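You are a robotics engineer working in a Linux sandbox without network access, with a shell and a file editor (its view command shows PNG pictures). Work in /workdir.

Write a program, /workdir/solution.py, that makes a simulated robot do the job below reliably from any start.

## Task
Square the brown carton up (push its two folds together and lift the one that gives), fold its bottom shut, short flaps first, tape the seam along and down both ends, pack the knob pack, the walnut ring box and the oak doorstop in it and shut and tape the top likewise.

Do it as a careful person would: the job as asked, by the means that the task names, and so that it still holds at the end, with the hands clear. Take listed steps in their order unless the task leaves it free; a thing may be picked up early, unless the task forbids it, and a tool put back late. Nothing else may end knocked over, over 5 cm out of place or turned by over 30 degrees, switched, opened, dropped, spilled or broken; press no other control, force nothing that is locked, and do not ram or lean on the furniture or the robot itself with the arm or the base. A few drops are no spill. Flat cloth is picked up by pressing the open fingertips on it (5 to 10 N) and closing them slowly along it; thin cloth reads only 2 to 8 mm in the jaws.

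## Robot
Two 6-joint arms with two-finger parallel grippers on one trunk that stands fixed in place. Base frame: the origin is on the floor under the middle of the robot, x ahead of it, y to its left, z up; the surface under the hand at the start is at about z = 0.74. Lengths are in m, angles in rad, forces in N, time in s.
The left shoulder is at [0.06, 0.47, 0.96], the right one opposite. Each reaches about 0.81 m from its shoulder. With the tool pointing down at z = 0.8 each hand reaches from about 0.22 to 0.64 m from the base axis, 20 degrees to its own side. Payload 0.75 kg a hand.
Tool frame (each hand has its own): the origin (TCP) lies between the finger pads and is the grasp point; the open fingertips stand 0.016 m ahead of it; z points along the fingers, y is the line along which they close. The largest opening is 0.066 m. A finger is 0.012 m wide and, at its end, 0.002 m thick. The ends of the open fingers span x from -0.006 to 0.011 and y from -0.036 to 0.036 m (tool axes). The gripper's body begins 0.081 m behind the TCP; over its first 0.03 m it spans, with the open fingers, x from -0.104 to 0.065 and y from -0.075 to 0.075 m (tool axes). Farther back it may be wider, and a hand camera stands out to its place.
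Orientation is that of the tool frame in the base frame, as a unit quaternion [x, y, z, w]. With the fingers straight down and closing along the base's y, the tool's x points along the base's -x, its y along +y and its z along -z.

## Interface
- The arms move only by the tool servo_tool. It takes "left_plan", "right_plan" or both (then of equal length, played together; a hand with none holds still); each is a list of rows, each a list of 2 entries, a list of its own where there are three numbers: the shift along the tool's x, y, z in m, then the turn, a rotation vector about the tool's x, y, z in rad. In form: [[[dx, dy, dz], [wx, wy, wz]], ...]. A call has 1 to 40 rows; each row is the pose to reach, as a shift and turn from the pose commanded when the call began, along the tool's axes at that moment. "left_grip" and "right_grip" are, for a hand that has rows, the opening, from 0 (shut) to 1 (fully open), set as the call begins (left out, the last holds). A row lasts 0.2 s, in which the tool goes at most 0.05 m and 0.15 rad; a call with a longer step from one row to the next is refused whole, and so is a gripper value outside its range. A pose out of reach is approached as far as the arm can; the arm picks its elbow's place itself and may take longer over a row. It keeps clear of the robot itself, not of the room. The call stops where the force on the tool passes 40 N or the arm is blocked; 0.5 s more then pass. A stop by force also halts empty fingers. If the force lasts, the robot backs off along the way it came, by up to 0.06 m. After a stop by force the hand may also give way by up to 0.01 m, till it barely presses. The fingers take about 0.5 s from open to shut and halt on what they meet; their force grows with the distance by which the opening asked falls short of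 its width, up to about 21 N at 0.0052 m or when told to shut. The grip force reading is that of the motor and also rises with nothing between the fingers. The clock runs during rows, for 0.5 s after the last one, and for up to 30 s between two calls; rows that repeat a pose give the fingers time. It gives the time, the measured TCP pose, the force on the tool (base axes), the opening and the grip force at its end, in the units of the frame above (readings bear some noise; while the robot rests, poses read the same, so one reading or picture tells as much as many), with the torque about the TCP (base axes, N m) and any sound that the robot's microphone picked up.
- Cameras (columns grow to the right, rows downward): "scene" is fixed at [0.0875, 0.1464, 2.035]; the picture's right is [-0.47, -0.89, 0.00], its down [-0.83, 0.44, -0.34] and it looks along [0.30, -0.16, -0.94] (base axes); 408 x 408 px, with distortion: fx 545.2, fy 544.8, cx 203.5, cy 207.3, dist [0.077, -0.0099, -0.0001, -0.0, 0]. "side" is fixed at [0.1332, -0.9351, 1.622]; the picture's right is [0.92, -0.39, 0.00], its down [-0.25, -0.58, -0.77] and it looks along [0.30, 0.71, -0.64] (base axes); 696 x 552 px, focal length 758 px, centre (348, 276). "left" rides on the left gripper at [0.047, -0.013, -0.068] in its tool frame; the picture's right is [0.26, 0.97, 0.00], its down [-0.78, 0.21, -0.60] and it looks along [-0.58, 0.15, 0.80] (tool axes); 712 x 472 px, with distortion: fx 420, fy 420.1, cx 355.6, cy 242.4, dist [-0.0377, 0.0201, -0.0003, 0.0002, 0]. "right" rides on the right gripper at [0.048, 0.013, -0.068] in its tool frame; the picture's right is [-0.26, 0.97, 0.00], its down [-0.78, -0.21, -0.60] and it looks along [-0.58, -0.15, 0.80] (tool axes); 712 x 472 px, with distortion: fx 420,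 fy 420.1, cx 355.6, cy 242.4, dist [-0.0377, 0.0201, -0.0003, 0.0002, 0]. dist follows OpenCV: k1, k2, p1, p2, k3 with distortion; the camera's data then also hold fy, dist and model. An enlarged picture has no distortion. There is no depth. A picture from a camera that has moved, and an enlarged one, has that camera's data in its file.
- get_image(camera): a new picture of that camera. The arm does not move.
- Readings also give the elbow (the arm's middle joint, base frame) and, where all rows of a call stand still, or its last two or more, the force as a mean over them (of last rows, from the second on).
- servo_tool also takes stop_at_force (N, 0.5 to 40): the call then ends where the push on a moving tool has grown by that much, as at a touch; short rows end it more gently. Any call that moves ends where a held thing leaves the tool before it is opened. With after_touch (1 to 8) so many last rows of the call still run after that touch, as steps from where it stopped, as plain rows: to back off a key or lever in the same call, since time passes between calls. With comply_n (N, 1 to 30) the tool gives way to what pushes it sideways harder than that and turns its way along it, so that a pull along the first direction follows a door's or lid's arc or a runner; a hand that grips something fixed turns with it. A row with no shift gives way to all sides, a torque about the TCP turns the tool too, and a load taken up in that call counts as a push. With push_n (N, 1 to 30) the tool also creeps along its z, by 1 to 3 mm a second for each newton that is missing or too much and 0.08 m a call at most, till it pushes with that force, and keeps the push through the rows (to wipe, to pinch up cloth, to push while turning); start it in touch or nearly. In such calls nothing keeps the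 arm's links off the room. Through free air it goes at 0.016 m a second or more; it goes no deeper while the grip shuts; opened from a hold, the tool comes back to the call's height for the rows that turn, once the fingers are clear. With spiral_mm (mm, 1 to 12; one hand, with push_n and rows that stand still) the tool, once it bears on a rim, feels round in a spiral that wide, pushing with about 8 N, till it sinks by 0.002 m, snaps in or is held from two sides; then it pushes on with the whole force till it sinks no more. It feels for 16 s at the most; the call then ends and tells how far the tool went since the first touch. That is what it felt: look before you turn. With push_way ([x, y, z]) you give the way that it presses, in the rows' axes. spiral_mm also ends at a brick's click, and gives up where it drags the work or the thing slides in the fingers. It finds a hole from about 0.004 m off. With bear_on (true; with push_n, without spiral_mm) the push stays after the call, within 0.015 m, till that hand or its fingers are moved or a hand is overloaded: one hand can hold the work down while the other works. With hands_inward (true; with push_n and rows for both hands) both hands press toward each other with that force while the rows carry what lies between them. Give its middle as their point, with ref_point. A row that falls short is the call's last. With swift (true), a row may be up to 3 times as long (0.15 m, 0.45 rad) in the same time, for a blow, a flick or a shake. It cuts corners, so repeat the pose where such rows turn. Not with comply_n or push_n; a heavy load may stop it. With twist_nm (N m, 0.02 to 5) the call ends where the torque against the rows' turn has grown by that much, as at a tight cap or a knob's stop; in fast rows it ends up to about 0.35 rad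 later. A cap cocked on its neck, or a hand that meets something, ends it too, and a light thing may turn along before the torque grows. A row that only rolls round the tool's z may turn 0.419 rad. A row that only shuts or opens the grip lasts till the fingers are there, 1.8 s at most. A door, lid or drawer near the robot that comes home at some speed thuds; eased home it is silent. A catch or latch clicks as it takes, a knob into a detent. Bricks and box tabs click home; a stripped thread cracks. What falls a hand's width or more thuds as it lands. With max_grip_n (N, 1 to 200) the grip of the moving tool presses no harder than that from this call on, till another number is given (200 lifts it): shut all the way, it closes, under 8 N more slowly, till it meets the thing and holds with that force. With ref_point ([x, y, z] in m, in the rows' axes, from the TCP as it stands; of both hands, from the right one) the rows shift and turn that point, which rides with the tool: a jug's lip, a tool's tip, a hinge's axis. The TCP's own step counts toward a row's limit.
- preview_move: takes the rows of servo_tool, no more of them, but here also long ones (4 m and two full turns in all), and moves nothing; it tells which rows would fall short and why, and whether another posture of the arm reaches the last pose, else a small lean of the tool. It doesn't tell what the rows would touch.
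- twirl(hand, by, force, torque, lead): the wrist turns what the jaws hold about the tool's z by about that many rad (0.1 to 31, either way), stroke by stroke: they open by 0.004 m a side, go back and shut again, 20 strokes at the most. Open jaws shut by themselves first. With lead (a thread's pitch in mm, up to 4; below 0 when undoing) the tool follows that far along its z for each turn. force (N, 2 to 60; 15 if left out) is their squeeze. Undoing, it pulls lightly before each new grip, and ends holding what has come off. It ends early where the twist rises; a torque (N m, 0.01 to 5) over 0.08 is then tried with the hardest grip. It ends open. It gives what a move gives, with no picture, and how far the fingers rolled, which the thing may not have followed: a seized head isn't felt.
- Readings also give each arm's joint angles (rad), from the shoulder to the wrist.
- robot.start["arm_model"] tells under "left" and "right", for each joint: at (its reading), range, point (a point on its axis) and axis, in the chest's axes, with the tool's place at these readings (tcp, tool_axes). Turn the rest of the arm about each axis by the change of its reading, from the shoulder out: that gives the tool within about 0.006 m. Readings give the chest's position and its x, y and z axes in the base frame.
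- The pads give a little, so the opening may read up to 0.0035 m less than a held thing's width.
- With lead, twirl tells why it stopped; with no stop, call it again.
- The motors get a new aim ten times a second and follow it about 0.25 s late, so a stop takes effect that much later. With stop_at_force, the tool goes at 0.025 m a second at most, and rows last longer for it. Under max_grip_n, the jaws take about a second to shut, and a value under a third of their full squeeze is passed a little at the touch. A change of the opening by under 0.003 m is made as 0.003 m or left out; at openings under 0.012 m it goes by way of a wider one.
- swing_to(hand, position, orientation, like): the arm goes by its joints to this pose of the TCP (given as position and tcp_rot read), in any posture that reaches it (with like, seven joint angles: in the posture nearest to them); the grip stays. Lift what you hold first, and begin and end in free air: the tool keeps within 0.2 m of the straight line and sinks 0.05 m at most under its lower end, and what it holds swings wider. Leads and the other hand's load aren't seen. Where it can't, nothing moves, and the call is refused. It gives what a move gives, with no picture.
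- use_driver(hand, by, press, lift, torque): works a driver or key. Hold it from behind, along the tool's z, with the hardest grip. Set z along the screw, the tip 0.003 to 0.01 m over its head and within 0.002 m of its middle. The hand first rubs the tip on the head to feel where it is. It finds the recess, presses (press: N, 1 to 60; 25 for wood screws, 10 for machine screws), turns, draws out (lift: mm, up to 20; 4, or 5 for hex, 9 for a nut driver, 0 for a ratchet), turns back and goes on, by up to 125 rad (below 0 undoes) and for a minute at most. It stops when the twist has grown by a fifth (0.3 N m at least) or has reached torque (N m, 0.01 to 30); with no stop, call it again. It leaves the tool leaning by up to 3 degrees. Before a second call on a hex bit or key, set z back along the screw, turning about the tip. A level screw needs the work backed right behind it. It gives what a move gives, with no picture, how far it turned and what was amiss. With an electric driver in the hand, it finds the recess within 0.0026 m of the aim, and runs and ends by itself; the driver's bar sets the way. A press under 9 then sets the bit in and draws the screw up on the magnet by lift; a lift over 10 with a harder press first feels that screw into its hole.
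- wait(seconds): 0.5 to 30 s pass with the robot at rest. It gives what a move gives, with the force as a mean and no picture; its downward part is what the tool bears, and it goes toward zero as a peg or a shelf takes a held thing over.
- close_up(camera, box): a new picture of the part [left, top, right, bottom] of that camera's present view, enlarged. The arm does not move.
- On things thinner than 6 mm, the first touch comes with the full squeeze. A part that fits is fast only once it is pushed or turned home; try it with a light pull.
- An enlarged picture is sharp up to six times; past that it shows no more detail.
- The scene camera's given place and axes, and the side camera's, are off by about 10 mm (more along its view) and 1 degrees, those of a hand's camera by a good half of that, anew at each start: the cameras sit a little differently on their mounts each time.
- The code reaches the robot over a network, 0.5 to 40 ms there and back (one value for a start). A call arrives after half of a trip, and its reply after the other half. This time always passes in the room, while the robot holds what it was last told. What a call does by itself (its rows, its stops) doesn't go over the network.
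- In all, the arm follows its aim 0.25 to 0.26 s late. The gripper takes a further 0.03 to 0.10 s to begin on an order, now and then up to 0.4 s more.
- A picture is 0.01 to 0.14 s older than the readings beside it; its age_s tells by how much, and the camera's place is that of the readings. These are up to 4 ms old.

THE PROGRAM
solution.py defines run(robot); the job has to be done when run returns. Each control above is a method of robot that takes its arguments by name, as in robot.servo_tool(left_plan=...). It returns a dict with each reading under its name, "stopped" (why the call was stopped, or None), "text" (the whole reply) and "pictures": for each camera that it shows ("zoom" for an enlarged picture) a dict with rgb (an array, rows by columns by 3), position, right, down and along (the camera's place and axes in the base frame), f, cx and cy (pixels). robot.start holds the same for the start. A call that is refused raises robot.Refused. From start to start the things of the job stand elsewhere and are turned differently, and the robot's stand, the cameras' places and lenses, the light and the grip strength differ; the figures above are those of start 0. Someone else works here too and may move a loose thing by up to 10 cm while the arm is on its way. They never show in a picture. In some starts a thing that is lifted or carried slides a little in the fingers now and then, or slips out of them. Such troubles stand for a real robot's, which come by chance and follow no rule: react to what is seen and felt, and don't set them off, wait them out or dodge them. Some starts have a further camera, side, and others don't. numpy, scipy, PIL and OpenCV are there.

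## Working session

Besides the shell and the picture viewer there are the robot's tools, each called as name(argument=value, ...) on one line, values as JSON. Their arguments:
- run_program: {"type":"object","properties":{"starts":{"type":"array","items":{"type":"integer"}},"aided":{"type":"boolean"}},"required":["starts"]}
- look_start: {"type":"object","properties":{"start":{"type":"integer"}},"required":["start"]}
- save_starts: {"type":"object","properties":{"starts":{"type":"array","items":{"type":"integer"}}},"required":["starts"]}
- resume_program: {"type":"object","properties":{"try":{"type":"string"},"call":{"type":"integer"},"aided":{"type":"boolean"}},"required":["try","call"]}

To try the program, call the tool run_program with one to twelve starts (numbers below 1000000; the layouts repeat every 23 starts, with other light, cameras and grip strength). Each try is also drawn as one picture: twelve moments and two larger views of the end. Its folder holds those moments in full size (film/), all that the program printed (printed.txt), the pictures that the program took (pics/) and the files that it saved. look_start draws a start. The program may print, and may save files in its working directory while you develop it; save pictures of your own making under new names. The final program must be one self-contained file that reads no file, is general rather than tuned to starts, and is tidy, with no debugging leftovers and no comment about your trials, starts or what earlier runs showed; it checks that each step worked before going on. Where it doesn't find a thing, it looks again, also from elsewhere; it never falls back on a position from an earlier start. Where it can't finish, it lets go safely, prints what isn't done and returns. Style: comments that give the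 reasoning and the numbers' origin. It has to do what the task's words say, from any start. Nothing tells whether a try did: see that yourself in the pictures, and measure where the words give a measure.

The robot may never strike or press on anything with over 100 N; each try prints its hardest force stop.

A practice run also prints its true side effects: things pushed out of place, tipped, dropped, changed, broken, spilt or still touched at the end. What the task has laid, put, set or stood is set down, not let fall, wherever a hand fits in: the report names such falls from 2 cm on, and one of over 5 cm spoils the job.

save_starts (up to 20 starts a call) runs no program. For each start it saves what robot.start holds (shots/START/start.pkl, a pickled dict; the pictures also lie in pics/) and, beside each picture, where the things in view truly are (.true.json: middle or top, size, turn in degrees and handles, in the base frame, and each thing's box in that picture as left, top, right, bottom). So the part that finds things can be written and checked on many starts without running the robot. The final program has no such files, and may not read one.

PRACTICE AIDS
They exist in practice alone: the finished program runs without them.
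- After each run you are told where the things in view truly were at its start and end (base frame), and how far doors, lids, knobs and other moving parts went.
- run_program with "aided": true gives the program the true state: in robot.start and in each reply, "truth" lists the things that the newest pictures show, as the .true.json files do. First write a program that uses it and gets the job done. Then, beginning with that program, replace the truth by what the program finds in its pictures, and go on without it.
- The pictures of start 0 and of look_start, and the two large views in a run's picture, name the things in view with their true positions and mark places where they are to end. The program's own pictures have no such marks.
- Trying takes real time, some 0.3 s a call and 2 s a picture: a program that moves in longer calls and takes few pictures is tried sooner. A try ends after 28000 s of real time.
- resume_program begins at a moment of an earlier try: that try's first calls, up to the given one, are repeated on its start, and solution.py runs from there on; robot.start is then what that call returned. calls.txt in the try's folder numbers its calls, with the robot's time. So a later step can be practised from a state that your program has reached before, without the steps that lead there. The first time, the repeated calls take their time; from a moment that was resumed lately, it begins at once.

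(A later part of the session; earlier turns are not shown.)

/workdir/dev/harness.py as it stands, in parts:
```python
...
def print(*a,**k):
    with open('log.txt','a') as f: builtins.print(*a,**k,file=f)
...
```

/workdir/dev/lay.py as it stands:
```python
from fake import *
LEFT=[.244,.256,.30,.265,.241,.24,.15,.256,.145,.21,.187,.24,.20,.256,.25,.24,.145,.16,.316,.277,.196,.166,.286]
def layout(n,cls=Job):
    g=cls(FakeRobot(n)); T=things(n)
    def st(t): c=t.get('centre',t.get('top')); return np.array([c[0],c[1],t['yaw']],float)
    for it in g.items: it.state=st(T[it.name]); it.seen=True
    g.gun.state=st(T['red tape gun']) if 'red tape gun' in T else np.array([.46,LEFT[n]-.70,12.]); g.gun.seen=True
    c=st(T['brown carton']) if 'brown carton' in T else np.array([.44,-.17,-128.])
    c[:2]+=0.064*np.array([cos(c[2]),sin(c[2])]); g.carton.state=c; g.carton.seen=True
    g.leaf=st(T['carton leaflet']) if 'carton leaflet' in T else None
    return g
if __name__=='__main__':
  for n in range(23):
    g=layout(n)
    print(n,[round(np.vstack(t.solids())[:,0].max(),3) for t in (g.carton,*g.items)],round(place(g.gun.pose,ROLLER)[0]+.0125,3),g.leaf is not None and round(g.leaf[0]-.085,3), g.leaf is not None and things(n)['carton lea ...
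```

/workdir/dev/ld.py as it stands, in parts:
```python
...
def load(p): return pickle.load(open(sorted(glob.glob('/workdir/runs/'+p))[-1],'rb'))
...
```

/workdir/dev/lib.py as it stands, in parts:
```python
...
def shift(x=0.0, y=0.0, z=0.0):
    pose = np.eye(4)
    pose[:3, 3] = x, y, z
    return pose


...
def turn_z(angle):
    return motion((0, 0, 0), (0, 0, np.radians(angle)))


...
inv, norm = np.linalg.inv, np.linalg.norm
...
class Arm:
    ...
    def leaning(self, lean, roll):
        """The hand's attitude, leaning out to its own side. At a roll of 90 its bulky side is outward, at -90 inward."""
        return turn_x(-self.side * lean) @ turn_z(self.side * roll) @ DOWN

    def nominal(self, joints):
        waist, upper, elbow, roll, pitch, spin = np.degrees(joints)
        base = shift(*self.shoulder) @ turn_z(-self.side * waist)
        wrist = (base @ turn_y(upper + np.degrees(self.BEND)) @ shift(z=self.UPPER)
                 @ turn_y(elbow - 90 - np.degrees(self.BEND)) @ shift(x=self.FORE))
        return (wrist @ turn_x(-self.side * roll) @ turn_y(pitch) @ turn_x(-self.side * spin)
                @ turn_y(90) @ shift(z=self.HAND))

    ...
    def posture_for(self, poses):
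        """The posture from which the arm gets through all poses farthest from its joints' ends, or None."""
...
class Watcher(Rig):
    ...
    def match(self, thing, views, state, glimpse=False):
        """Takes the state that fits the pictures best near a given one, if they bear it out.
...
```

View /workdir/runs/091_start2/film.png

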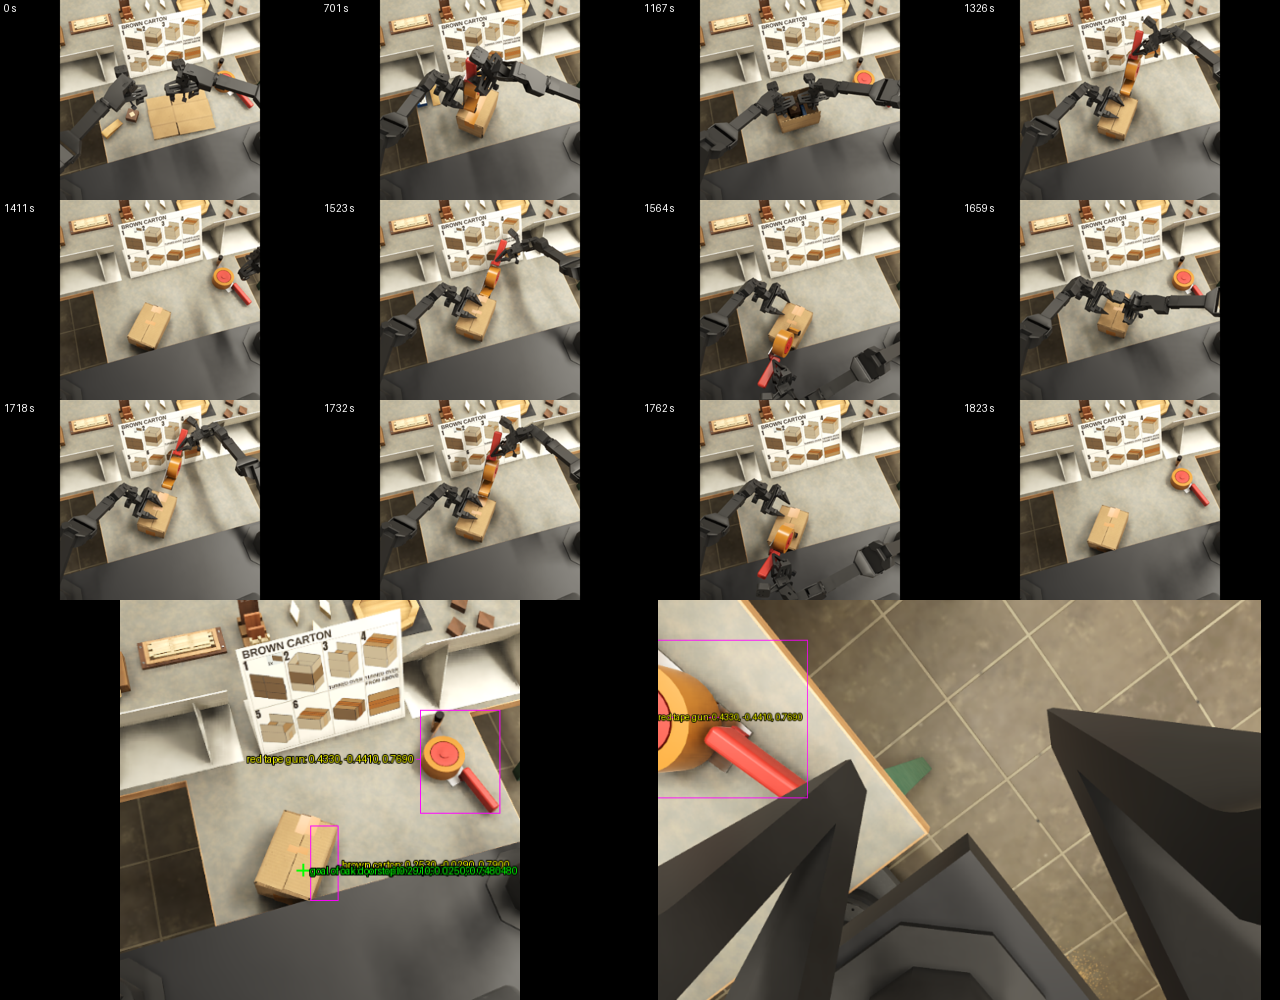

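```bash
cd /workdir; cat > dev/slide.py <<'E'
import sys,re,glob,numpy as np
for d in sorted(sum((glob.glob(f'/workdir/runs/{p}*') for p in sys.argv[1:]),[])):
    out=[];p0=None
    for l in open(d+'/log.txt'):
        m=re.match(r'(\d+) (held|roll \[.*?\]) : (-?\d+) (-?\d+) (\d+) (-?\d+) (-?\d+).*\| r (-?\d+) (-?\d+) (-?\d+) w(\d+)',l)
        if ' hold seat' in l and "'0.02" in l[-12:] and p0 is not None: out.append(l.split('seat')[1].split(']')[0].replace('  ',' ')+']')
        if m:
            p=np.array([int(m[3]),int(m[4])])
            if m[2]=='held':
                if out: print(d[-11:],*out)
                p0=p; out=[m[1],'z'+m[5]]
            else:
                out.append('%d'%np.dot(p-p0,[-.809,.588])+('!'*(int(m[11])>23)))
        if re.match(r'\d+ tape ',l): out.append(l.split('tape')[1].strip())
    print(d[-11:],*out)
E
python3 dev/slide.py 088 090 091
```

```text
/088_start0 329 z854  [ 0  0  4  0 -16  0]
/088_start0 431 z854  [ 1  0  6  0 -16  0] 0 0 8 8 8 8 8 8 8 8 8 -3 -3 -3 1.00 [40. 60.]
/088_start0 771 z790  [ 1  0  3  0 -15  0] 0 0 0 0 0 0 0 0 0 0 0 0 0 0 1.00 [70. 55.]
/088_start1
088_start13 376 z854  [ 3 0 1 -1 4 -1] 0 0 0 0 0 0 0 0 0 0 0 0 0 0 1.00 [60. 60.]
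088_start13 722 z790  [ 1 0 2 0 12 0] 0 0 1 1 1 1 1 1 1 1 1 1 1 1 1.00 [70. 70.]
088_start18
/088_start2
/088_start4 333 z854  [ 5 0 2 -1 19 -1] 0 0 1 1 1 1 1 1 1 1 1 1 1 1 1.00 [55. 60.]
/088_start4 756 z790  [ 6 0 1 0 14 -1] 0 0 0 0 0 0
/088_start4 854 z790  [ 5 0 2 0 16 0] 0 0 28 28 28 59 104!
/090_start1 471 z854  [ -3  0 -5  0 -16  0]
/090_start1 541 z854  [ 3 -1 8 -1 25 -1]
/090_start1 610 z854  [ 1 0 9 -1 17 0]
090_start18
/090_start2 371 z854  [ 6  0  0  0 -15 -1]
/090_start2 442 z854  [ 4 0 2 0 11 -1] 0 0 0 0 0 0 0 0 0 0 0 -3 -3 -3 1.00 [60. 60.]
/090_start2 819 z790  [ 8  1 -2  1 -20  0]
/090_start2 879 z790  [ 3 0 1 0 31 -1]
/090_start2 944 z790  [ 4 0 0 0 30 0]
/090_start3
/090_start5 402 z854  [ 0 0 2 0 3 -1] 0 0 0 0 0 0 1 1 1 1 1 1 1 1 1.00 [55. 60.]
/090_start5 720 z790
/090_start5 763 z790
/090_start5 819 z790
/090_start6
/091_start1 378 z854  [ 0 0 4 0 0 -1] 0 0 0 0 0 0 3 3 3 3 3 3 3 3 1.00 [60. 60.]
/091_start1 1381 z790  [-5 0 5 0 -5 0] 0 0 0 0 0 0 1 1 1 1 1 1 1 1 1.00 [70. 70.]
091_start18 391 z854  [2 1 2 0 1 0] 0 0 0 0 0 0 0 0 0 0 0 0 0 0 1.00 [60. 60.]
091_start18 846 z790  [ 3 0 3 0 -3 0] 0 0 0 0 0 0 0 0 0 0 0 0 0 0 1.00 [70. 65.]
/091_start2 312 z854  [ 2 0 1 0 0 -1] 0 0 2 2 2 2 2 2 2 2 2 1 1 1 1.00 [60. 60.]
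/091_start2 714 z790  [4 0 1 0 0 0] 0 0 16 16 16 16 88! 88 88 88 88! 88!
/091_start2 837 z790  [ 1 -1 0 0 -1 -1] 0 0 17 17 17 17 81! 81 81 81 81! 81!
/091_start2 958 z790  [ 1 -1 1 0 -5 0] 0 0 22 22 22 48 91 91 91 91 91! 91!
/091_start3 333 z854
/091_start3 380 z854  [ 4 0 2 0 0 -1] 0 0 0 0 0 0 0 1 1 1 1 -9 -9 -9 1.00 [60. 35.]
/091_start3 729 z790  [ 4 0 2 0 -9 -1] 0 0 3 3 3 3 4 4 4 4 4 4 4 4 1.00 [70. 70.]
/091_start5 352 z854
/091_start5 412 z854  [ 3 0 5 -1 -2 -1] 0 0 13 13 13 38 88 89 89 89 90! 89!
/091_start5 536 z854  [ 3 0 6 0 -2 -1] 0 0 15 15 15 15 15 15 15 15 15 -10 -10 -10 1.00 [30. 40.]
/091_start5 904 z790  [ 2 0 3 0 -4 0] 0 0 1 1 1 1 1 1 1 1 1 1 1 1 1.00 [70. 60.]
/091_start6
```

```bash
cd /workdir/runs; for d in 088_start0 088_start13 088_start4 090_start2 090_start5 091_start1 091_start18 091_start2 091_start3 091_start5; do echo $d; awk '/fold_long_flaps<shut l/ && /c\[/ {last=$0} /zoom<bring_gun/{print "   ",substr(last,1,90); n=0} /servo settle<roll/ {prev=$0} /servo roll<lay_tape/{n++; if(n==1) print "   ",substr(prev,1,80) "\n   ", substr($0,1,110)}' $d/trace.txt | sed 's/servo //; s/fold_long_flaps<shut//; s/settle<roll//; s/roll<lay_tape//' | paste - - - | sed 's/\[gun[^]]*\][^]]*\]*//g; s/\[pack.*//' | tr -s ' \t' ' ' | cut -c1-200; done
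```

```text
088_start0
088_start13
088_start4
090_start2
 461 r [608 -208 931] c[-1 -2 -2] F[2 -1 -3] w22
 463 r [590 -207 935] c[-16 20 12] F[9 -4 -7] w22 
 
090_start5
 426 r [613 -214 928] c[2 4 24] F[-7 -1 -3] w22 428 r [595 -212 934] c[-13 26 37] F[9 -2 -8] w22 
091_start1
 375 l [345 -38 904] c[-7 1 -25] F[3 2 15] w65 403 r [609 -208 927] c[3 4 27] F[-3 0 -4] w22 405 r [596 -210 932] c[-16 31 40] F[7 -5 -8] w22 
 1378 l [336 -45 841] c[-6 -1 -14] F[0 0 13] w66 1410 r [604 -215 868] c[2 -3 10] F[-2 0 -7] w22 1412 r [588 -213 891] c[-14 20 6] F[14 -3 -8] w22 
091_start18
 388 l [344 -40 905] c[-2 6 -15] F[1 -2 13] w66 420 r [615 -211 927] c[3 4 22] F[-8 0 -3] w22 422 r [597 -207 928] c[-11 24 40] F[5 -3 -7] w22 
 843 l [346 -41 841] c[11 3 1] F[-1 0 12] w66 876 r [613 -212 867] c[-4 -1 14] F[5 0 -3] w22 F[12 -2 -7] w22 
091_start2
 309 l [345 -46 905] c[-5 3 -17] F[4 -2 14] w66 340 r [615 -213 931] c[3 5 21] F[-8 -1 -3] w22 342 r [597 -209 934] c[-10 24 37] F[6 -4 -8] w22 
 711 l [343 -46 842] c[4 6 -12] F[-1 -1 12] w66 740 r [616 -205 867] c[5 4 28] F[-5 -1 -3] w22 742 r [593 -195 878] c[-4 17 35] F[9 -2 -8] w22 [carton [306 -90 790] 143 t90] 
 834 l [349 -35 843] c[-7 1 -12] F[-2 2 11] w66 862 r [612 -198 871] c[-2 5 10] F[1 0 -2] w22 864 r [586 -187 872] c[-8 17 27] F[9 -2 -8] w22 [carton [304 -81 790] 143 t90] 
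 955 l [345 -36 843] c[-6 -2 2] F[1 -2 3] w66 981 r [614 -196 870] c[1 5 20] F[-8 -2 -4] w22 983 r [587 -179 878] c[-3 11 29] F[7 0 -7] w22 [carton [301 -78 790] 143 t90] 
091_start3
 377 l [335 -45 905] c[-5 4 -21] F[2 -1 9] w66 404 r [600 -217 935] c[2 2 13] F[-8 -1 -4] w22 406 r [583 -215 939] c[-13 25 27] F[8 -4 -8] w22 
 726 l [335 -46 841] c[-3 5 -16] F[-1 0 16] w66 755 r [612 -205 868] c[3 2 20] F[3 0 -3] w22 F[14 -3 -8] w22 
091_start5
 409 l [341 -45 905] c[0 6 -17] F[1 -2 8] w66 440 r [617 -206 938] c[-2 4 18] F[7 0 -4] w22 442 r [591 -193 943] c[-9 14 31] F[6 -2 -8] w22 [carton [310 -79 854] -35 t90] [gun [560 -
 533 l [343 -40 907] c[-7 2 -9] F[3 -3 10] w66 560 r [616 -204 932] c[1 5 29] F[-3 0 -6] w22 562 r [591 -191 948] c[-7 15 31] F[6 -2 -8] w22 [carton [310 -83 854] -36 t90] [gun [559 -
 901 l [338 -48 841] c[-3 4 -12] F[-2 2 14] w66 926 r [611 -214 870] c[4 5 26] F[-8 0 -3] w22 928 r [594 -210 878] c[-10 26 36] F[12 -3 -7] w22 awk: fatal: cannot open file `088_start0/trace.txt' for reading: No such file or directory
awk: fatal: cannot open file `088_start13/trace.txt' for reading: No such file or directory
awk: fatal: cannot open file `088_start4/trace.txt' for reading: No such file or directory
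```

```bash
cd /workdir; awk '$1>=557 && $1<=660' runs/091_start1/log.txt | cut -c1-130 | head -50; echo; awk '$1>=255 && $1<=296' runs/091_start6/log.txt | cut -c1-130; cat dev/mm.py
```

```text
558 see carton [367 -13] [ 0 -3  2  2  2  6] 0.95 1.00 | ([0.37, -0.077], -179.0)
559 see oak do [577 225] [1] 0.89 1.00 | ([0.572, 0.229], 2.0)
560 see walnut [ 600 -373] [-149] 0.98 1.00 | ([0.606, -0.369], -60.0)
561 see oak do [577 225] [1] 0.88 1.00 | ([0.572, 0.229], 2.0)
565 see oak do [576 222] [0] 0.81 1.00 | ([0.572, 0.229], 2.0)
576 hold seat [-3  0 -2  0  2  0] 0.96 ['0.037', '0.060']
578 hold seat [-3  1  0  0  3  0] 0.97 ['0.037', '0.060']
589 see oak do [575 228] [0] 0.93 1.00 | ([0.569, 0.231], 1.0)
590 see walnut [ 600 -373] [-149] 0.96 1.00 | ([0.606, -0.369], -60.0)
591 see oak do [575 228] [0] 0.94 1.00 | ([0.569, 0.231], 1.0)
593 see oak do [577 228] [179] 0.58 1.00 | ([0.569, 0.231], 1.0)
595 see oak do [575 228] [0] 0.90 1.00 | ([0.569, 0.231], 1.0)
597 see oak do [573 228] [-1] 0.50 1.00 | ([0.569, 0.231], 1.0)
599 see oak do [575 228] [0] 0.94 1.00 | ([0.569, 0.231], 1.0)
601 see oak do [573 228] [-1] 0.53 1.00 | ([0.569, 0.231], 1.0)
603 see oak do [575 228] [0] 0.92 1.00 | ([0.569, 0.231], 1.0)
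605 see oak do [573 228] [-1] 0.50 1.00 | ([0.569, 0.231], 1.0)
607 see oak do [575 228] [0] 0.91 1.00 | ([0.569, 0.231], 1.0)
607 FAIL set_aside>pick>close_in : the oak doorstop is not where the hands go for it
609 see oak do [575 228] [0] 0.93 1.00 | ([0.569, 0.231], 1.0)
610 see walnut [ 600 -374] [-149] 0.93 1.00 | ([0.606, -0.369], -60.0)
611 see walnut [ 600 -373] [-149] 0.94 1.00 | ([0.606, -0.369], -60.0)
613 see walnut [ 597 -377] [-151] 0.81 0.64 | ([0.606, -0.369], -60.0)
624 hold seat [-3  0  7 -1  0  0] 0.84 ['0.058', '0.053']
626 hold seat [-2  0  5 -1  0  0] 0.87 ['0.058', '0.053']
634 see oak do [575 228] [0] 0.91 1.00 | ([0.569, 0.231], 1.0)
636 see oak do [573 229] [-1] 0.52 1.00 | ([0.569, 0.231], 1.0)
638 see oak do [575 228] [0] 0.94 1.00 | ([0.569, 0.231], 1.0)
640 see oak do [573 229] [-1] 0.48 1.00 | ([0.569, 0.231], 1.0)
642 see oak do [575 228] [0] 0.91 1.00 | ([0.569, 0.231], 1.0)
644 see oak do [573 229] [-1] 0.47 1.00 | ([0.569, 0.231], 1.0)
646 see oak do [575 228] [0] 0.91 1.00 | ([0.569, 0.231], 1.0)
648 see oak do [573 229] [-1] 0.45 1.00 | ([0.569, 0.231], 1.0)
650 see oak do [575 228] [0] 0.92 1.00 | ([0.569, 0.231], 1.0)
650 FAIL set_aside>pick>close_in : the oak doorstop is not where the hands go for it
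652 see oak do [575 228] [0] 0.91 1.00 | ([0.569, 0.231], 1.0)
653 see walnut [ 603 -350] [122] 0.95 1.00 | ([0.609, -0.345], -149.0)
654 see walnut [ 603 -350] [122] 0.96 1.00 | ([0.609, -0.345], -149.0)
656 see walnut [ 604 -352] [121] 0.79 1.00 | ([0.609, -0.345], -149.0)

256 see carton [387 -87] [-93  90] 0.41 1.00 | ([0.386, -0.07], -93.0)
258 see carton [389 -60] [-93  81] 0.86 0.99 | ([0.386, -0.07], -93.0)
259 see carton [388 -61] [-93  82] 0.86 0.99 | ([0.386, -0.07], -93.0)
263 see carton [391 -44] [-93  74] 0.95 0.64 | ([0.386, -0.07], -93.0)
265 see carton [388 -61] [-93  81] 0.84 0.99 | ([0.386, -0.07], -93.0)
267 see carton [391 -44] [-93  74] 0.95 0.66 | ([0.386, -0.07], -93.0)
269 see carton [388 -60] [-93  81] 0.85 0.99 | ([0.386, -0.07], -93.0)
271 see carton [391 -44] [-93  74] 0.95 0.66 | ([0.386, -0.07], -93.0)
273 see carton [388 -61] [-93  81] 0.89 0.99 | ([0.386, -0.07], -93.0)
275 see carton [391 -44] [-93  74] 0.94 0.64 | ([0.386, -0.07], -93.0)
277 see carton [388 -60] [-93  81] 0.83 0.99 | ([0.386, -0.07], -93.0)
277 FAIL stand_up>close_in>plan>push_out>close_in : the carton is not where the hands go for it
279 see carton [388 -60] [-93  81] 0.88 0.99 | ([0.386, -0.07], -93.0)
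281 see carton [391 -44] [-93  74] 0.95 0.65 | ([0.386, -0.07], -93.0)
283 see carton [388 -61] [-93  81] 0.85 0.99 | ([0.386, -0.07], -93.0)
285 see carton [391 -44] [-93  74] 0.94 0.65 | ([0.386, -0.07], -93.0)
287 see carton [388 -60] [-93  81] 0.85 0.99 | ([0.386, -0.07], -93.0)
289 see carton [391 -44] [-93  74] 0.94 0.65 | ([0.386, -0.07], -93.0)
291 see carton [388 -61] [-93  81] 0.85 0.99 | ([0.386, -0.07], -93.0)
293 see carton [391 -44] [-93  74] 0.93 0.66 | ([0.386, -0.07], -93.0)
295 see carton [388 -59] [-93  81] 0.84 0.99 | ([0.386, -0.07], -93.0)
295 FAIL stand_up>close_in>plan>push_out>close_in : the carton is not where the hands go for it
import sys,glob,cv2,numpy as np
# mm.py cols width globs...   (globs relative to runs/)
cols,w=int(sys.argv[1]),int(sys.argv[2]); fs=[f for p in sys.argv[3:] for f in sorted(glob.glob('/workdir/runs/'+p))]
ims=[cv2.imread(f) for f in fs]; h=max(int(w*i.shape[0]/i.shape[1]) for i in ims); out=[]
for f,i in zip(fs,ims):
    r=cv2.resize(i,(w,int(w*i.shape[0]/i.shape[1])),interpolation=cv2.INTER_AREA); c=np.zeros((h,w,3),np.uint8); c[:len(r)]=r
    cv2.putText(c,f.split('/')[3][4:]+' '+f.split('/')[-1][:12],(3,h-6),0,0.45,(0,255,255),1); out.append(c)
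out+=[out[0]*0]*(-len(out)%cols)
cv2.imwrite('/workdir/dev/m.png',np.vstack([np.hstack(out[i:i+cols]) for i in range(0,len(out),cols)])); print(len(fs))
```

```bash
cd /workdir; python3 dev/mm.py 3 500 '091_start1/see_591*' '091_start1/see_597*' '091_start1/see_565*' '091_start6/see_259*' '091_start6/see_263*' '091_start6/see_256*'
```

```text
6
```

View /workdir/dev/m.png

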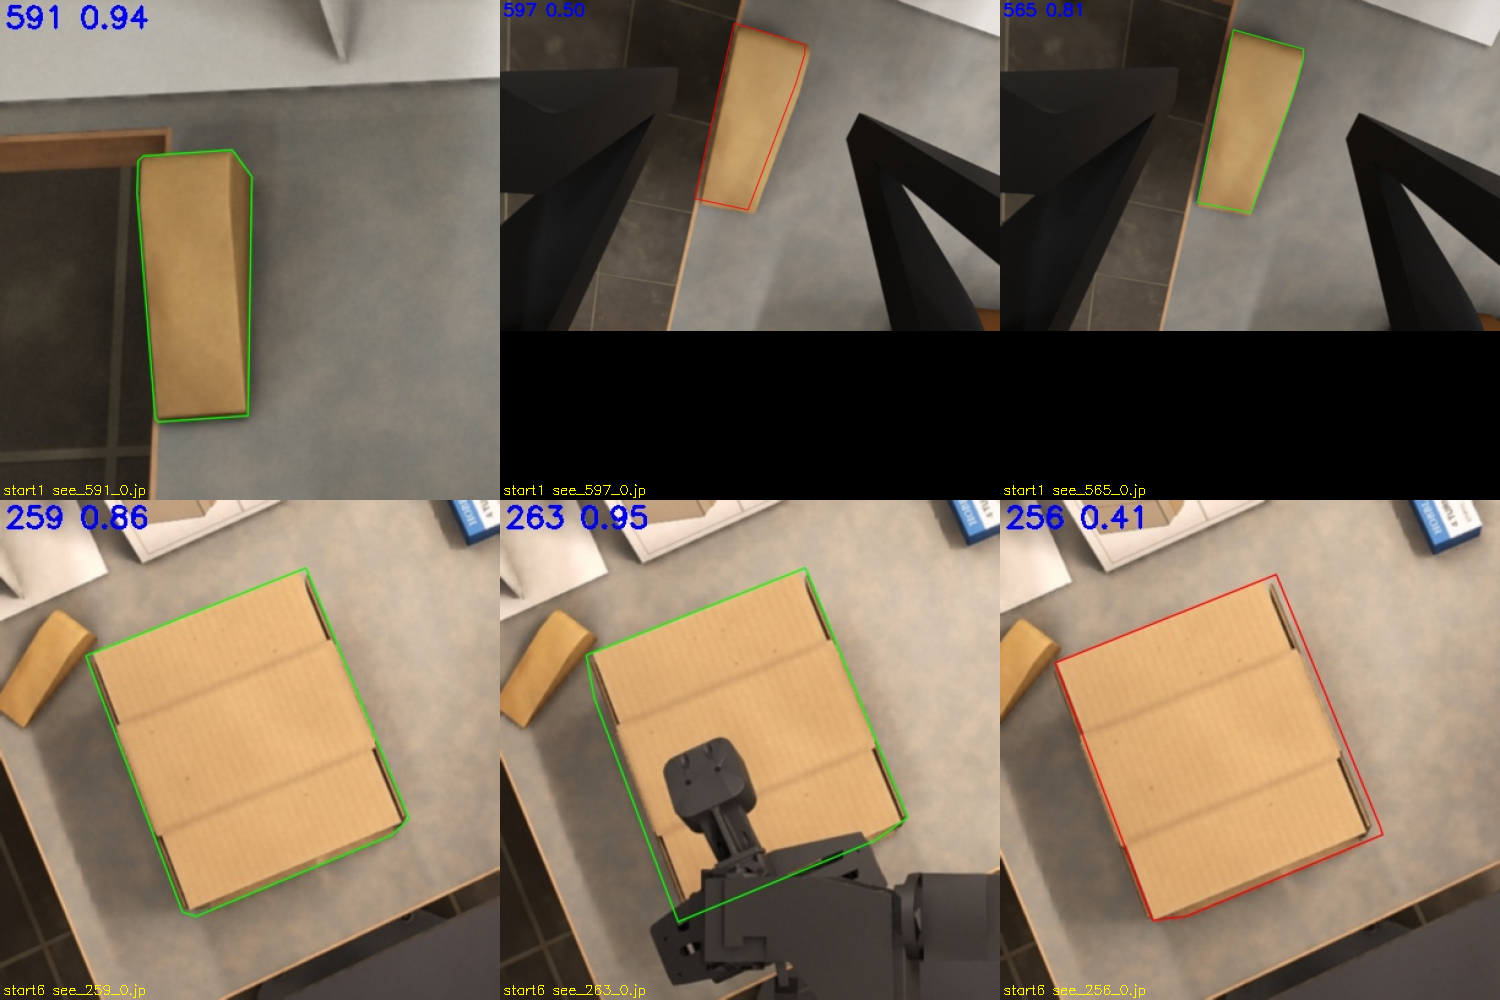

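```bash
cd /workdir; sed -n '138,170p' runs/091_start6/trace.txt | cut -c1-170; echo; sed -n '214,224p' runs/091_start1/trace.txt | cut -c1-170; echo; grep -h "settle<drag" runs/09[01]*/trace.txt | grep -oE "F\[[-0-9 ]*\]" | tr -d 'F[]' | awk '{print int(sqrt($1*$1+$2*$2+$3*$3)/5)*5}' | sort -n | uniq -c
```

```text
138 servo set_down<set_aside r [494 -377 828] c[3 -1 15] F[4 0 -2] w66
139 servo swing<park r [358 -664 1139] c[1 0 7] F[3 -1 2] w66
140 close zoom<close_view
141 close zoom<close_view
142 close zoom<close_view
143 servo swing<bend_over r [275 -772 1273] c[-4 1 9] F[2 0 0] w66
144 swing bend_over<swing
145 servo swing<approach l [317 -131 809] c[2 -3 13] F[-4 7 1] w0 r [303 -282 822] c[-1 0 0] F[0 -1 1] w0
146 close zoom<close_view
147 servo settle<drag l [317 -133 769] c[3 -2 10] F[-1 2 1] w0 r [302 -282 765] c[-1 0 2] F[1 1 2] w0
148 servo drag<square_up l [317 -132 756] c[2 1 -3] F[-2 5 13] w0 r [301 -284 753] c[-2 1 -4] F[-8 -7 24] w0
149 servo settle<drag l [318 -132 757] c[60 48 -3] F[0 -1 0] w0 r [303 -283 754] c[86 48 -5] F[-1 0 2] w0
150 close zoom<shot
151 servo let_go<_dlg l [310 -116 832] c[2 -5 14] F[1 0 -3] w0
152 servo let_go<_dlg r [291 -296 840] c[6 1 7] F[0 1 -2] w0
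153 servo swing<park l [301 694 1090] c[-2 -1 10] F[3 2 1] w0 r [381 -658 1180] c[-1 -1 13] F[1 0 0] w0
154 close zoom<close_view
155 close zoom<close_view
156 close zoom<close_view
157 close zoom<close_view
158 close zoom<close_view
159 close zoom<close_view
160 close zoom<close_view
161 servo swing<approach l [317 -133 824] c[3 0 -2] F[-2 6 1] w0 r [302 -283 822] c[0 1 0] F[1 0 1] w0
162 close zoom<close_view
163 servo settle<drag l [319 -137 775] c[3 3 -9] F[1 0 1] w0 r [304 -282 767] c[-1 1 -1] F[-1 -1 1] w0
164 servo settle<drag l [320 -135 767] c[3 4 -9] F[0 -1 1] w0
165 servo drag<square_up l [320 -133 754] c[1 8 -21] F[-3 5 10] w0 r [303 -283 755] c[-3 0 -6] F[-7 -6 22] w0
166 servo settle<drag l [326 -131 756] c[53 53 -23] F[-2 5 2] w0 r [310 -281 755] c[80 46 -7] F[3 1 0] w0
167 close zoom<shot
168 servo let_go<_dlg l [317 -117 830] c[2 -3 17] F[0 -1 -3] w0
169 servo let_go<_dlg r [296 -296 840] c[7 4 7] F[1 -1 -3] w0
170 servo swing<park l [306 697 1089] c[-1 -1 18] F[2 2 2] w0 r [378 -661 1182] c[2 3 11] F[1 1 -2] w0

214 servo settle<square l [388 120 752] c[5 -7 9] F[-3 4 1] w0 r [377 -222 755] c[5 4 5] F[-4 -2 2] w0
215 servo settle<square l [391 116 752] c[5 -6 8] F[-3 4 1] w0
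216 servo settle<square l [392 116 745] c[4 -6 7] F[-2 2 2] w0 r [376 -222 747] c[6 4 6] F[-3 -1 3] w0
217 servo settle<square r [378 -221 747] c[5 3 7] F[-3 -2 1] w0
218 servo settle<square l [393 117 744] c[3 -6 4] F[-4 6 10] w0 r [378 -221 743] c[5 3 6] F[-3 -2 3] w0
219 servo settle<square l [392 116 744] c[3 -6 1] F[-7 6 16] w0
220 servo settle<square l [393 117 744] c[3 -6 -1] F[-7 10 20] w0
221 servo settle<square l [393 116 744] c[3 -6 -4] F[-9 11 23] w0
222 servo settle<square l [393 116 745] c[3 -6 -6] F[-11 14 27] w0
223 servo fold<square l [396 112 744] c[-14 -30 0] F[3 -4 1] w0 r [373 -212 743] c[0 19 11] F[-1 -1 3] w0
224 close zoom<shot

     44 0
     43 5
     35 10
     23 15
     13 20
      3 25
      2 30
```

```bash
cd /workdir/runs; for d in 090_* 091_*; do echo $d; for a in l r; do grep -E "feel_table.* $a \[" $d/trace.txt | grep -v park | sed -E 's/.*\[([0-9-]+) ([0-9-]+) ([0-9]+)\] c\[[0-9-]+ [0-9-]+ ([0-9-]+)\] F\[[0-9-]+ [0-9-]+ ([0-9-]+)\].*/\3:\4:\5/' | tr '\n' ' '; echo; done; done | paste - - - | cut -c1-220
```

```text
090_start1	759:6:0 746:7:1 743:6:6 743:2:11 743:-2:16 815:26:-3 	758:7:1 744:10:1 743:7:6 743:3:12 743:-1:16 816:26:-3 
090_start18	761:4:1 746:5:2 741:6:2 738:5:2 737:2:9 737:-2:16 737:-6:22 813:18:-2 	764:1:2 747:2:2 743:2:1 739:2:2 738:-1:16 738:-5:27 822:11:-2 
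090_start2	760:5:2 744:9:2 740:8:1 739:5:6 739:1:13 738:-2:20 815:21:-3 	758:7:2 743:10:1 741:8:1 739:7:5 739:3:10 739:-1:14 810:27:-3 
090_start3	759:6:2 746:7:1 742:7:2 741:4:6 741:0:13 741:-4:16 809:28:-4 	759:6:3 746:7:2 741:8:1 741:4:7 741:1:14 741:-3:17 812:25:-3 
090_start5	759:6:2 743:10:2 739:10:4 739:6:6 739:2:11 739:-2:17 812:25:-2 	762:3:2 743:8:2 741:6:6 740:3:11 740:-1:17 740:-5:23 809:26:-3 
090_start6	759:6:2 745:8:2 741:7:4 741:4:9 741:0:14 741:-4:20 812:25:-2 	758:7:1 744:10:2 742:8:3 741:5:8 741:1:13 741:-3:18 812:26:-3 
091_start1	759:6:2 745:9:2 743:6:5 743:2:10 743:-2:15 814:28:-3 	759:6:1 744:9:1 743:6:4 743:2:13 743:-2:16 817:24:-3 
091_start18	762:3:2 743:7:2 740:6:2 738:4:6 738:0:11 738:-4:18 814:20:-2 	763:2:2 746:2:2 742:2:2 739:2:1 738:-1:18 738:-5:30 821:11:-3 
091_start2	759:6:3 745:7:2 740:8:2 739:5:6 739:1:13 739:-3:18 814:22:-3 	757:7:3 745:10:1 740:10:1 738:9:3 738:5:7 738:1:10 812:27:-3 
091_start3	759:6:2 745:8:1 741:8:4 741:4:8 741:-1:11 741:-5:16 809:28:-3 	759:6:2 743:10:2 740:9:3 740:5:8 740:1:14 740:-3:19 812:24:-2 
091_start5	759:6:2 744:9:2 741:8:2 739:6:6 739:2:11 738:-1:17 814:23:-3 	762:3:2 742:9:2 740:7:3 739:4:10 739:0:14 738:-3:19 810:25:-2 
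091_start6	759:6:2 746:8:1 742:7:0 740:5:6 740:1:11 740:-3:16 811:26:-3 	758:7:2 744:10:1 741:10:1 741:6:7 741:2:12 741:-2:15 813:26:-3 
```

```bash
cd /workdir/dev; cat ld.py | head -30; cat > t1.py <<'E'
from ld import *
g=load('/workdir/runs/091_start6/at_81.pkl')
for arm,p in ((g.right,(0.301,-0.284,0.753)),(g.left,(0.317,-0.132,0.756)),(g.right,(0.37,-0.03,0.753))):
    pose=shift(*p)@turn_z(arm.side*30)@arm.leaning(30,-90)
    q=arm.posture_for([pose]); 
    J=np.array([(arm.nominal(q+s)-arm.nominal(q))[:3,3]/1e-5 for s in 1e-5*np.eye(6)])
    C=J.T@np.diag(1/arm.STIFFNESS)@J
    print(q.round(2),(C*1e3).round(2).tolist(),np.linalg.inv(C*1e3)[2].round(2))
E
python3 t1.py
```

```text
import sys,pickle,glob,time; sys.path.insert(0,'/workdir/dev')
import lib; from lib import *
sys.modules['<run_path>']=lib
np.set_printoptions(precision=3, suppress=True, linewidth=200)
def load(p): return pickle.load(open(sorted(glob.glob('/workdir/runs/'+p))[-1],'rb'))
def tile(ims,cols,w):
    ims=[cv2.resize(np.uint8(np.clip(i,0,255)),(w,int(w*ims[0].shape[0]/ims[0].shape[1])),interpolation=cv2.INTER_AREA) for i in ims]
    ims+=[ims[0]*0]*(-len(ims)%cols)
    cv2.imwrite('/workdir/dev/m.png',np.vstack([np.hstack(ims[i:i+cols]) for i in range(0,len(ims),cols)])[...,::-1])
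def draw(view,solids,found=(),k=1,col=(0,255,0),im=None):
    im=cv2.resize(view.rgb,None,fx=k,fy=k,interpolation=cv2.INTER_CUBIC).clip(0,255).astype(np.uint8) if im is None else im
    for s in solids: cv2.polylines(im,[cv2.convexHull(np.int32(((view.project(s)+.5)*k-.5)*16))],True,col,1,cv2.LINE_AA,4)
    for p in found: cv2.circle(im,tuple(np.int32((p+.5)*k)),1,(255,0,0),-1)
    return im
import json
def picture(path):
    path=sorted(glob.glob('/workdir/runs/'+path))[-1]
    d=json.load(open(path[:-4]+'.json')); d['rgb']=cv2.imread(path)[...,::-1]; return d
def campose(p):
    P=shift(*p['position']); P[:3,:3]=Rotation.from_matrix(np.column_stack([p['right'],p['down'],p['along']])).as_matrix(); return P
def recon(g,arm,run,pic,start):
    """sets the arm to where it was when its hand picture was taken; returns the view"""
    S=pickle.load(open(f'/workdir/shots/{start}/start.pkl','rb')); a0=Arm(arm.name,S)
    mount=inv(a0.reading)@campose(S['pictures'][arm.name]); p=picture(f'{run}/pics/{pic}_{arm.name}.png')
    arm.reading=campose(p)@inv(mount); sol=a0.solutions(arm.reading)
    arm.joints=min(sol,key=lambda q:np.abs(q[3])+10*np.any((q<a0.limits[:,0]-.03)|(q>a0.limits[:,1]+.03)))
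    class R: get_image=staticmethod(lambda camera:{'pictures':{camera:p}})
    g.robot=R; return g.hand_view(arm)Traceback (most recent call last):
  File "/workdir/dev/t1.py", line 2, in <module>
    g=load('/workdir/runs/091_start6/at_81.pkl')
  File "/workdir/dev/ld.py", line 5, in load
    def load(p): return pickle.load(open(sorted(glob.glob('/workdir/runs/'+p))[-1],'rb'))
                                         ~~~~~~~~~~~~~~~~~~~~~~~~~~~~~~~~~~~~~^^^^
IndexError: list index out of range
```

```bash
cd /workdir/dev; sed -i "s#'/workdir/runs/091#'091#" t1.py; python3 t1.py; cat dry.py; cat ed.py
```

```text
[ 0.45  0.28  2.63 -0.92 -0.34  0.38] [[1.52, -0.12, 0.59], [-0.12, 1.33, 0.41], [0.59, 0.41, 0.59]] [-1.99 -1.65  4.83]
[ 1.18  0.97  1.07 -0.13  0.6   0.29] [[5.21, 1.9, 0.48], [1.9, 1.77, -1.19], [0.48, -1.19, 2.59]] [-0.69  1.57  1.24]
[ 0.93  0.65  1.75  0.27  0.24 -0.35] [[3.2, -1.33, 0.74], [-1.33, 2.06, 0.94], [0.74, 0.94, 1.79]] [-0.99 -1.42  1.72]
from lay import *
import traceback, inspect
from scipy.spatial import ConvexHull
Arm.give=lambda s,j,f:0.0
def cloud(s):
    s=s if len(s)<20 else s[::3]
    return np.vstack([a+(b-a)*t for a,b in itertools.combinations(s,2) for t in (0,.25,.5,.75,1)])
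def depth(solid,pts):
    lo,hi=solid.min(0),solid.max(0); pts=pts[np.all((pts>lo)&(pts<hi),1)]
    if not len(pts): return 0
    e=ConvexHull(solid).equations; return max(0,(-(pts@e[:,:3].T+e[:,3]).max(1)).max())
def where():
    return '>'.join([f.function for f in inspect.stack(0)[::-1] if f.filename.endswith('lib.py') and f.function not in('play','move','stay','succeeds','<genexpr>','<lambda>','plan','settle','seal','shut','square_up','<listcomp>','<dictcomp>')][-3:])
class Dry(Job):
    def play(s,postures,grip=None,hold=1,**o):
        s.calls+=1; w=where()
        for arm,path in postures.items():
            if grip is not None: arm.width=(grip[arm] if isinstance(grip,dict) else grip)*FULL_OPEN
            for q in path[::-2]:
                P=arm.actual(q); H=hand_at(P,arm.width)[:4]+[place(P,f) for f in fingers(arm.width)+whole_fingers(arm.width,45)]; L=[place(P,l) for l in arm.load]; pts=np.vstack(H+L)
                body=np.vstack(H[:4]+L)
                s.worst('table',w,TABLE+0.002-np.vstack(H[:4]+(L if 'roll' in w or 'bring' in w else []))[:,2].min())
                s.worst('platform',w,np.minimum(0.2-pts[:,0],0.836-pts[:,2]).max())
                s.worst('stand',w,np.minimum(pts[:,0]-s.stand-np.minimum(0.45*(pts[:,2]-TABLE),0.03),1.02-pts[:,2]).max())
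                for t in (s.gun,*s.items,s.carton):
                    if not t.seen or pts[:,2].min()>t.top: continue
                    own=t is s.carton or (t is s.gun and 'gun' in w) or (t is s.cur and ('pick' in w or 'set_down' in w))
                    if t is s.carton and ('pack' in w or 'lay_tape' in w): continue
                    C=np.vstack([cloud(x) for x in t.solids()])
                    s.worst(t.name[:6],w,max(depth(h,C) for h in (H[:4] if own and t is not s.carton else H[:4]+L if own else H+L)))
            arm.joints=path[-1].copy(); arm.reading=arm.command=arm.nominal(path[-1])
        A,B=(hand_at(a.pose,a.width)[:4]+[place(a.pose,l) for l in a.load] for a in s.arms)
        if norm(s.left.pose[:3,3]-s.right.pose[:3,3])<0.35:
            C=np.vstack([cloud(b) for b in B]); s.worst('hands',w,max(depth((a[:,None]+block(*[(-6,6)]*3)).reshape(-1,3),C) for a in A))
    def worst(s,k,w,d):
        if d>0.002: s.hits[k,w]=max(s.hits.get((k,w),0),d)
    def bend_over(s,arm,end):
        before, after = (arm.parked((end[3], np.copysign(0.5, j[4]), end[5])) for j in (arm.posture, end))
        s.swing({arm:before}); arm.joints=arm.posture=after; arm.reading=arm.command=arm.nominal(after)
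    def grip(s,arms,width):
        Job.grip(s,arms,width); w=inspect.stack(0)[1].function
        if width==0:
            for a in arms: a.width={'pick':s.cur and s.cur.width-.001,'take_gun':.022}.get(w,.003)
    def pick(s,item,choose): s.cur=item; s.log.append(item.name[0]); return Job.pick(s,item,choose)
    def set_down(s,arm,item,grip,spot): s.cur=item; return Job.set_down(s,arm,item,grip,spot)
    def match(s,t,v,st,glimpse=False): t.seen=True; return True
    def find(s,t):
        t.seen=True
        if t is s.carton and s.moved is not None and inspect.stack(0)[1].function in('square','find_standing') and s.calls>s.moved+8:
            s.moved=s.calls; t.state[:3]+=s.rng.normal(0,(.003,.003,1.2))+((0,s.rng.uniform(0,.025),0) if len(t.state)==4 else 0)
    def find_flat(s): pass
    def zoom(s,*a): pass
    def hand_view(s,a): pass
    def close_view(s,*a): pass
    def stay(s,arms,max_grip_n=None,**o):
        Job.stay(s,arms,**o)
        if max_grip_n: s.right.width=.022
    def seat(s,arm,grip,shape,field,views,swivels=(0,)):
        if len(swivels)>1: grip=grip@inv(motion((0,0,0),(0,np.radians(s.rng.uniform(-8,6)),0)))
        arm.load=[place(inv(grip),x) for x in shape]; return grip,1
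    def check_tape(s): s.find_standing(); s.end_views()
    def succeeds(s,step,*a):
        def f(*a):
            try: step(*a)
            except Failed as e:
                if sum('!' in l for l in s.log)<3: s.log.append('\n    !'+'>'.join(f.name for f in traceback.extract_tb(e.__traceback__)[1:] if f.name not in('move','settle','<dictcomp>','plan','follow'))[-60:]+': '+str(e)[:60]+' ')
                raise
        return Job.succeeds(s,f,*a)
lib.print=lambda *a:None
def setup(n,seed):
    g=layout(n,Dry); g.log=[]; g.hits={}; g.calls=0; g.cur=None; g.moved=0; g.rng=r=np.random.default_rng(seed*100+n); P=Plan.points()
    g.robot.Refused=KeyError; g.robot.wait=lambda **k:None
    g.stand=(g.leaf[0]-.085) if g.leaf is not None else 1
    for a in g.arms: a.errors=r.normal(0,1,9)*g.ARM_SPREAD*0.8; a.rebase()
    far=max(.615,np.vstack(g.others(None))[:,0].max()+.025); g.left.far=g.right.far=far
    if seed:
        it=(g.items+[g.carton,g.gun])[r.integers(5)]; s0=it.state.copy()
        for _ in range(100):
            it.state=s0+np.r_[r.uniform(-.07,.07,2),r.uniform(-20,20)]; c=np.vstack(it.solids())
            if not (Plan.covered(it.solids())&Plan.covered(g.others(it),1,.01)).any() and c[:,0].min()>.26 and c[:,0].max()<far-.02 and c[:,1].max()<LEFT[n] and c[:,1].min()>LEFT[n]-.8: g.log.append('(%s %s)'%(it.name[:4],np.round(it.state-s0,2))); break
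        else: it.state=s0
    g.table=(P[...,0]>.282)&(P[...,0]<far-.009)&(P[...,1]<LEFT[n]-.004)&(P[...,1]>LEFT[n]-.8)&(P[...,1]>g.gun.state[1])
    g.park(); g.hits={}
    return g
def simulate(a):
    n,seed,last=a; t=time.time(); g=setup(n,seed)
    for name,step in list(g.steps())[2:last]:
        if not any(g.succeeds(step) for _ in range(2)): g.log.append('NOT DONE '+name); break
        g.log.append('|')
    print(n,seed,'%.0fs'%(time.time()-t),''.join(g.log),*['\n    x %s %s %.0f'%(*k,d*1e3) for k,d in g.hits.items() if not(k[0]=='carton' and 'fold_short' in k[1] or k[0]=='stand' and ('lay_tape' in k[1] or 'bring' in k[1]) or k==('platform','stand_up') and d<.013 or k==('table','turn_over') and d<.008)],flush=True)
if __name__=='__main__':
    seeds=eval(sys.argv[1]); last=int(sys.argv[2]); ns=list(map(int,sys.argv[3:])) or range(23)
    from multiprocessing import Pool
    Pool(2).map(simulate,[(n,s,last) for s in seeds for n in ns],1)
def sub(f,a,b):
    f='/workdir/src/'+f; s=open(f).read(); assert s.count(a)==1,(f,a,s.count(a)); open(f,'w').write(s.replace(a,b))
def between(f,a,b,new):
    f='/workdir/src/'+f; s=open(f).read(); assert s.count(a)==1,(f,a,s.count(a)); i=s.index(a); j=s.index(b,i) if b else len(s); open(f,'w').write(s[:i]+new+s[j:])
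```

```bash
cd /workdir/runs; sed -n '336,356p' 091_start3/trace.txt | cut -c1-150; echo ...; sed -n '381,396p' 091_start3/trace.txt | cut -c1-150; echo; sed -n '359,370p' 091_start5/trace.txt | cut -c1-150; grep -n -B3 -A3 "left the tool" 090_start5/log.txt | grep -E "STOP|FAIL" | cut -c1-150
```

```text
336 get_i hand_view<close_in
337 servo swing<approach r [420 -445 856] c[0 4 4] F[3 0 1] w50
338 servo settle<take_gun r [420 -445 808] c[0 3 2] F[1 0 2] w50
339 servo settle<take_gun r [420 -442 808] c[0 3 4] F[0 -1 2] w50
340 servo settle<take_gun r [418 -442 808] c[2 3 5] F[0 0 0] w50
341 servo settle<take_gun r [417 -441 808] c[6 3 7] F[-2 -1 0] w50
342 servo settle<take_gun r [419 -441 810] c[6 3 7] F[-4 -1 0] w50
343 servo settle<take_gun r [424 -440 765] c[1 2 2] F[2 0 2] w50
344 servo settle<take_gun r [421 -440 761] c[1 1 1] F[2 0 2] w50
345 servo take_gun<shut r [420 -440 759] c[2 1 3] F[1 -1 4] w24
346 servo settle<take_gun r [435 -440 837] c[29 5 47] F[-1 0 0] w0 [gun [456 -422 769] 9 t0]
347 close zoom<shot
348 servo let_go<_dlg l [351 -35 1033] c[0 2 13] F[1 0 -3] w66 [carton [311 -90 854] -35 t90]
349 servo let_go<_dlg r [434 -440 1001] c[2 0 9] F[0 1 -3] w0
350 servo swing<park l [326 455 1132] c[1 -1 -2] F[2 0 2] w66 r [204 -590 1028] c[-2 0 0] F[3 -2 1] w0
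351 close zoom<find
352 close zoom<close_view
353 close zoom<close_view
354 servo swing<approach l [419 73 1003] c[2 -1 -3] F[-5 3 -1] w66 r [343 -268 1008] c[4 4 4] F[-4 -2 -2] w0
355 servo swing<approach l [420 72 1003] c[2 -1 -4] F[-5 2 -2] w66 r [273 -140 998] c[1 5 5] F[-2 -3 -1] w0
356 close zoom<close_view
...
381 close zoom<close_view
382 servo swing<approach r [441 -451 918] c[3 1 2] F[-4 0 -1] w49
383 get_i hand_view<close_in
384 servo swing<approach r [414 -447 864] c[-4 2 -4] F[0 -1 2] w49
385 servo settle<take_gun r [415 -447 814] c[-4 1 -4] F[1 0 1] w49
386 servo settle<take_gun r [411 -447 810] c[-4 2 -3] F[2 -1 2] w49
387 servo settle<take_gun r [412 -445 760] c[-5 1 -4] F[1 -1 2] w49
388 servo take_gun<shut r [410 -445 759] c[-3 1 -3] F[-1 -2 3] w23
389 servo settle<take_gun r [443 -441 869] c[6 4 11] F[0 0 -5] w22 [gun [482 -412 848] 13 t35]
390 servo settle<take_gun r [453 -440 884] c[6 5 9] F[-2 0 -4] w22 [gun [489 -411 859] 13 t42]
391 servo take_gun<shut r [451 -439 884] c[7 4 8] F[-3 0 -5] w22
392 servo take_gun<shut r [456 -428 1013] c[-4 2 11] F[9 1 -3] w22 [gun [481 -402 974] 15 t64]
393 servo swing<approach r [503 -147 1135] c[-4 0 21] F[8 4 0] w22 [gun [509 -165 1088] -144 t88]
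394 servo bring_gun<shut r [599 -226 1008] c[2 3 13] F[-9 0 -4] w22 [gun [569 -214 965] 144 t89]
395 get_i hand_view<bring_gun
396 close zoom<bring_gun

359 servo settle<take_gun r [376 -438 809] c[1 4 2] F[-1 -1 1] w50
360 servo settle<take_gun r [376 -435 760] c[1 1 1] F[2 0 1] w50
361 servo settle<take_gun r [377 -435 760] c[0 -1 1] F[1 1 2] w50
362 servo settle<take_gun r [377 -436 760] c[-1 -2 2] F[2 1 1] w50
363 servo take_gun<shut r [376 -437 759] c[1 -1 2] F[2 0 2] w23
364 servo settle<take_gun r [388 -437 835] c[31 7 50] F[0 0 0] w0
365 close zoom<shot
366 servo let_go<_dlg l [355 -31 1035] c[1 2 13] F[-1 1 -3] w66 [carton [328 -82 854] -37 t90]
367 servo let_go<_dlg r [388 -438 1005] c[1 1 8] F[-1 1 -3] w0
368 servo swing<park l [314 444 1130] c[1 -4 1] F[3 0 1] w66 r [204 -586 1026] c[-1 0 -1] F[2 -2 2] w0
369 close zoom<find
370 close zoom<close_view
213:731 STOP stopped in row 15 (right hand): the held thing left the tool; the commanded pose is now the measured one
216:731 FAIL shut>seal>take_gun : stopped in row 15 (right hand): the held thing left the tool; the commanded pose is now the measured
```

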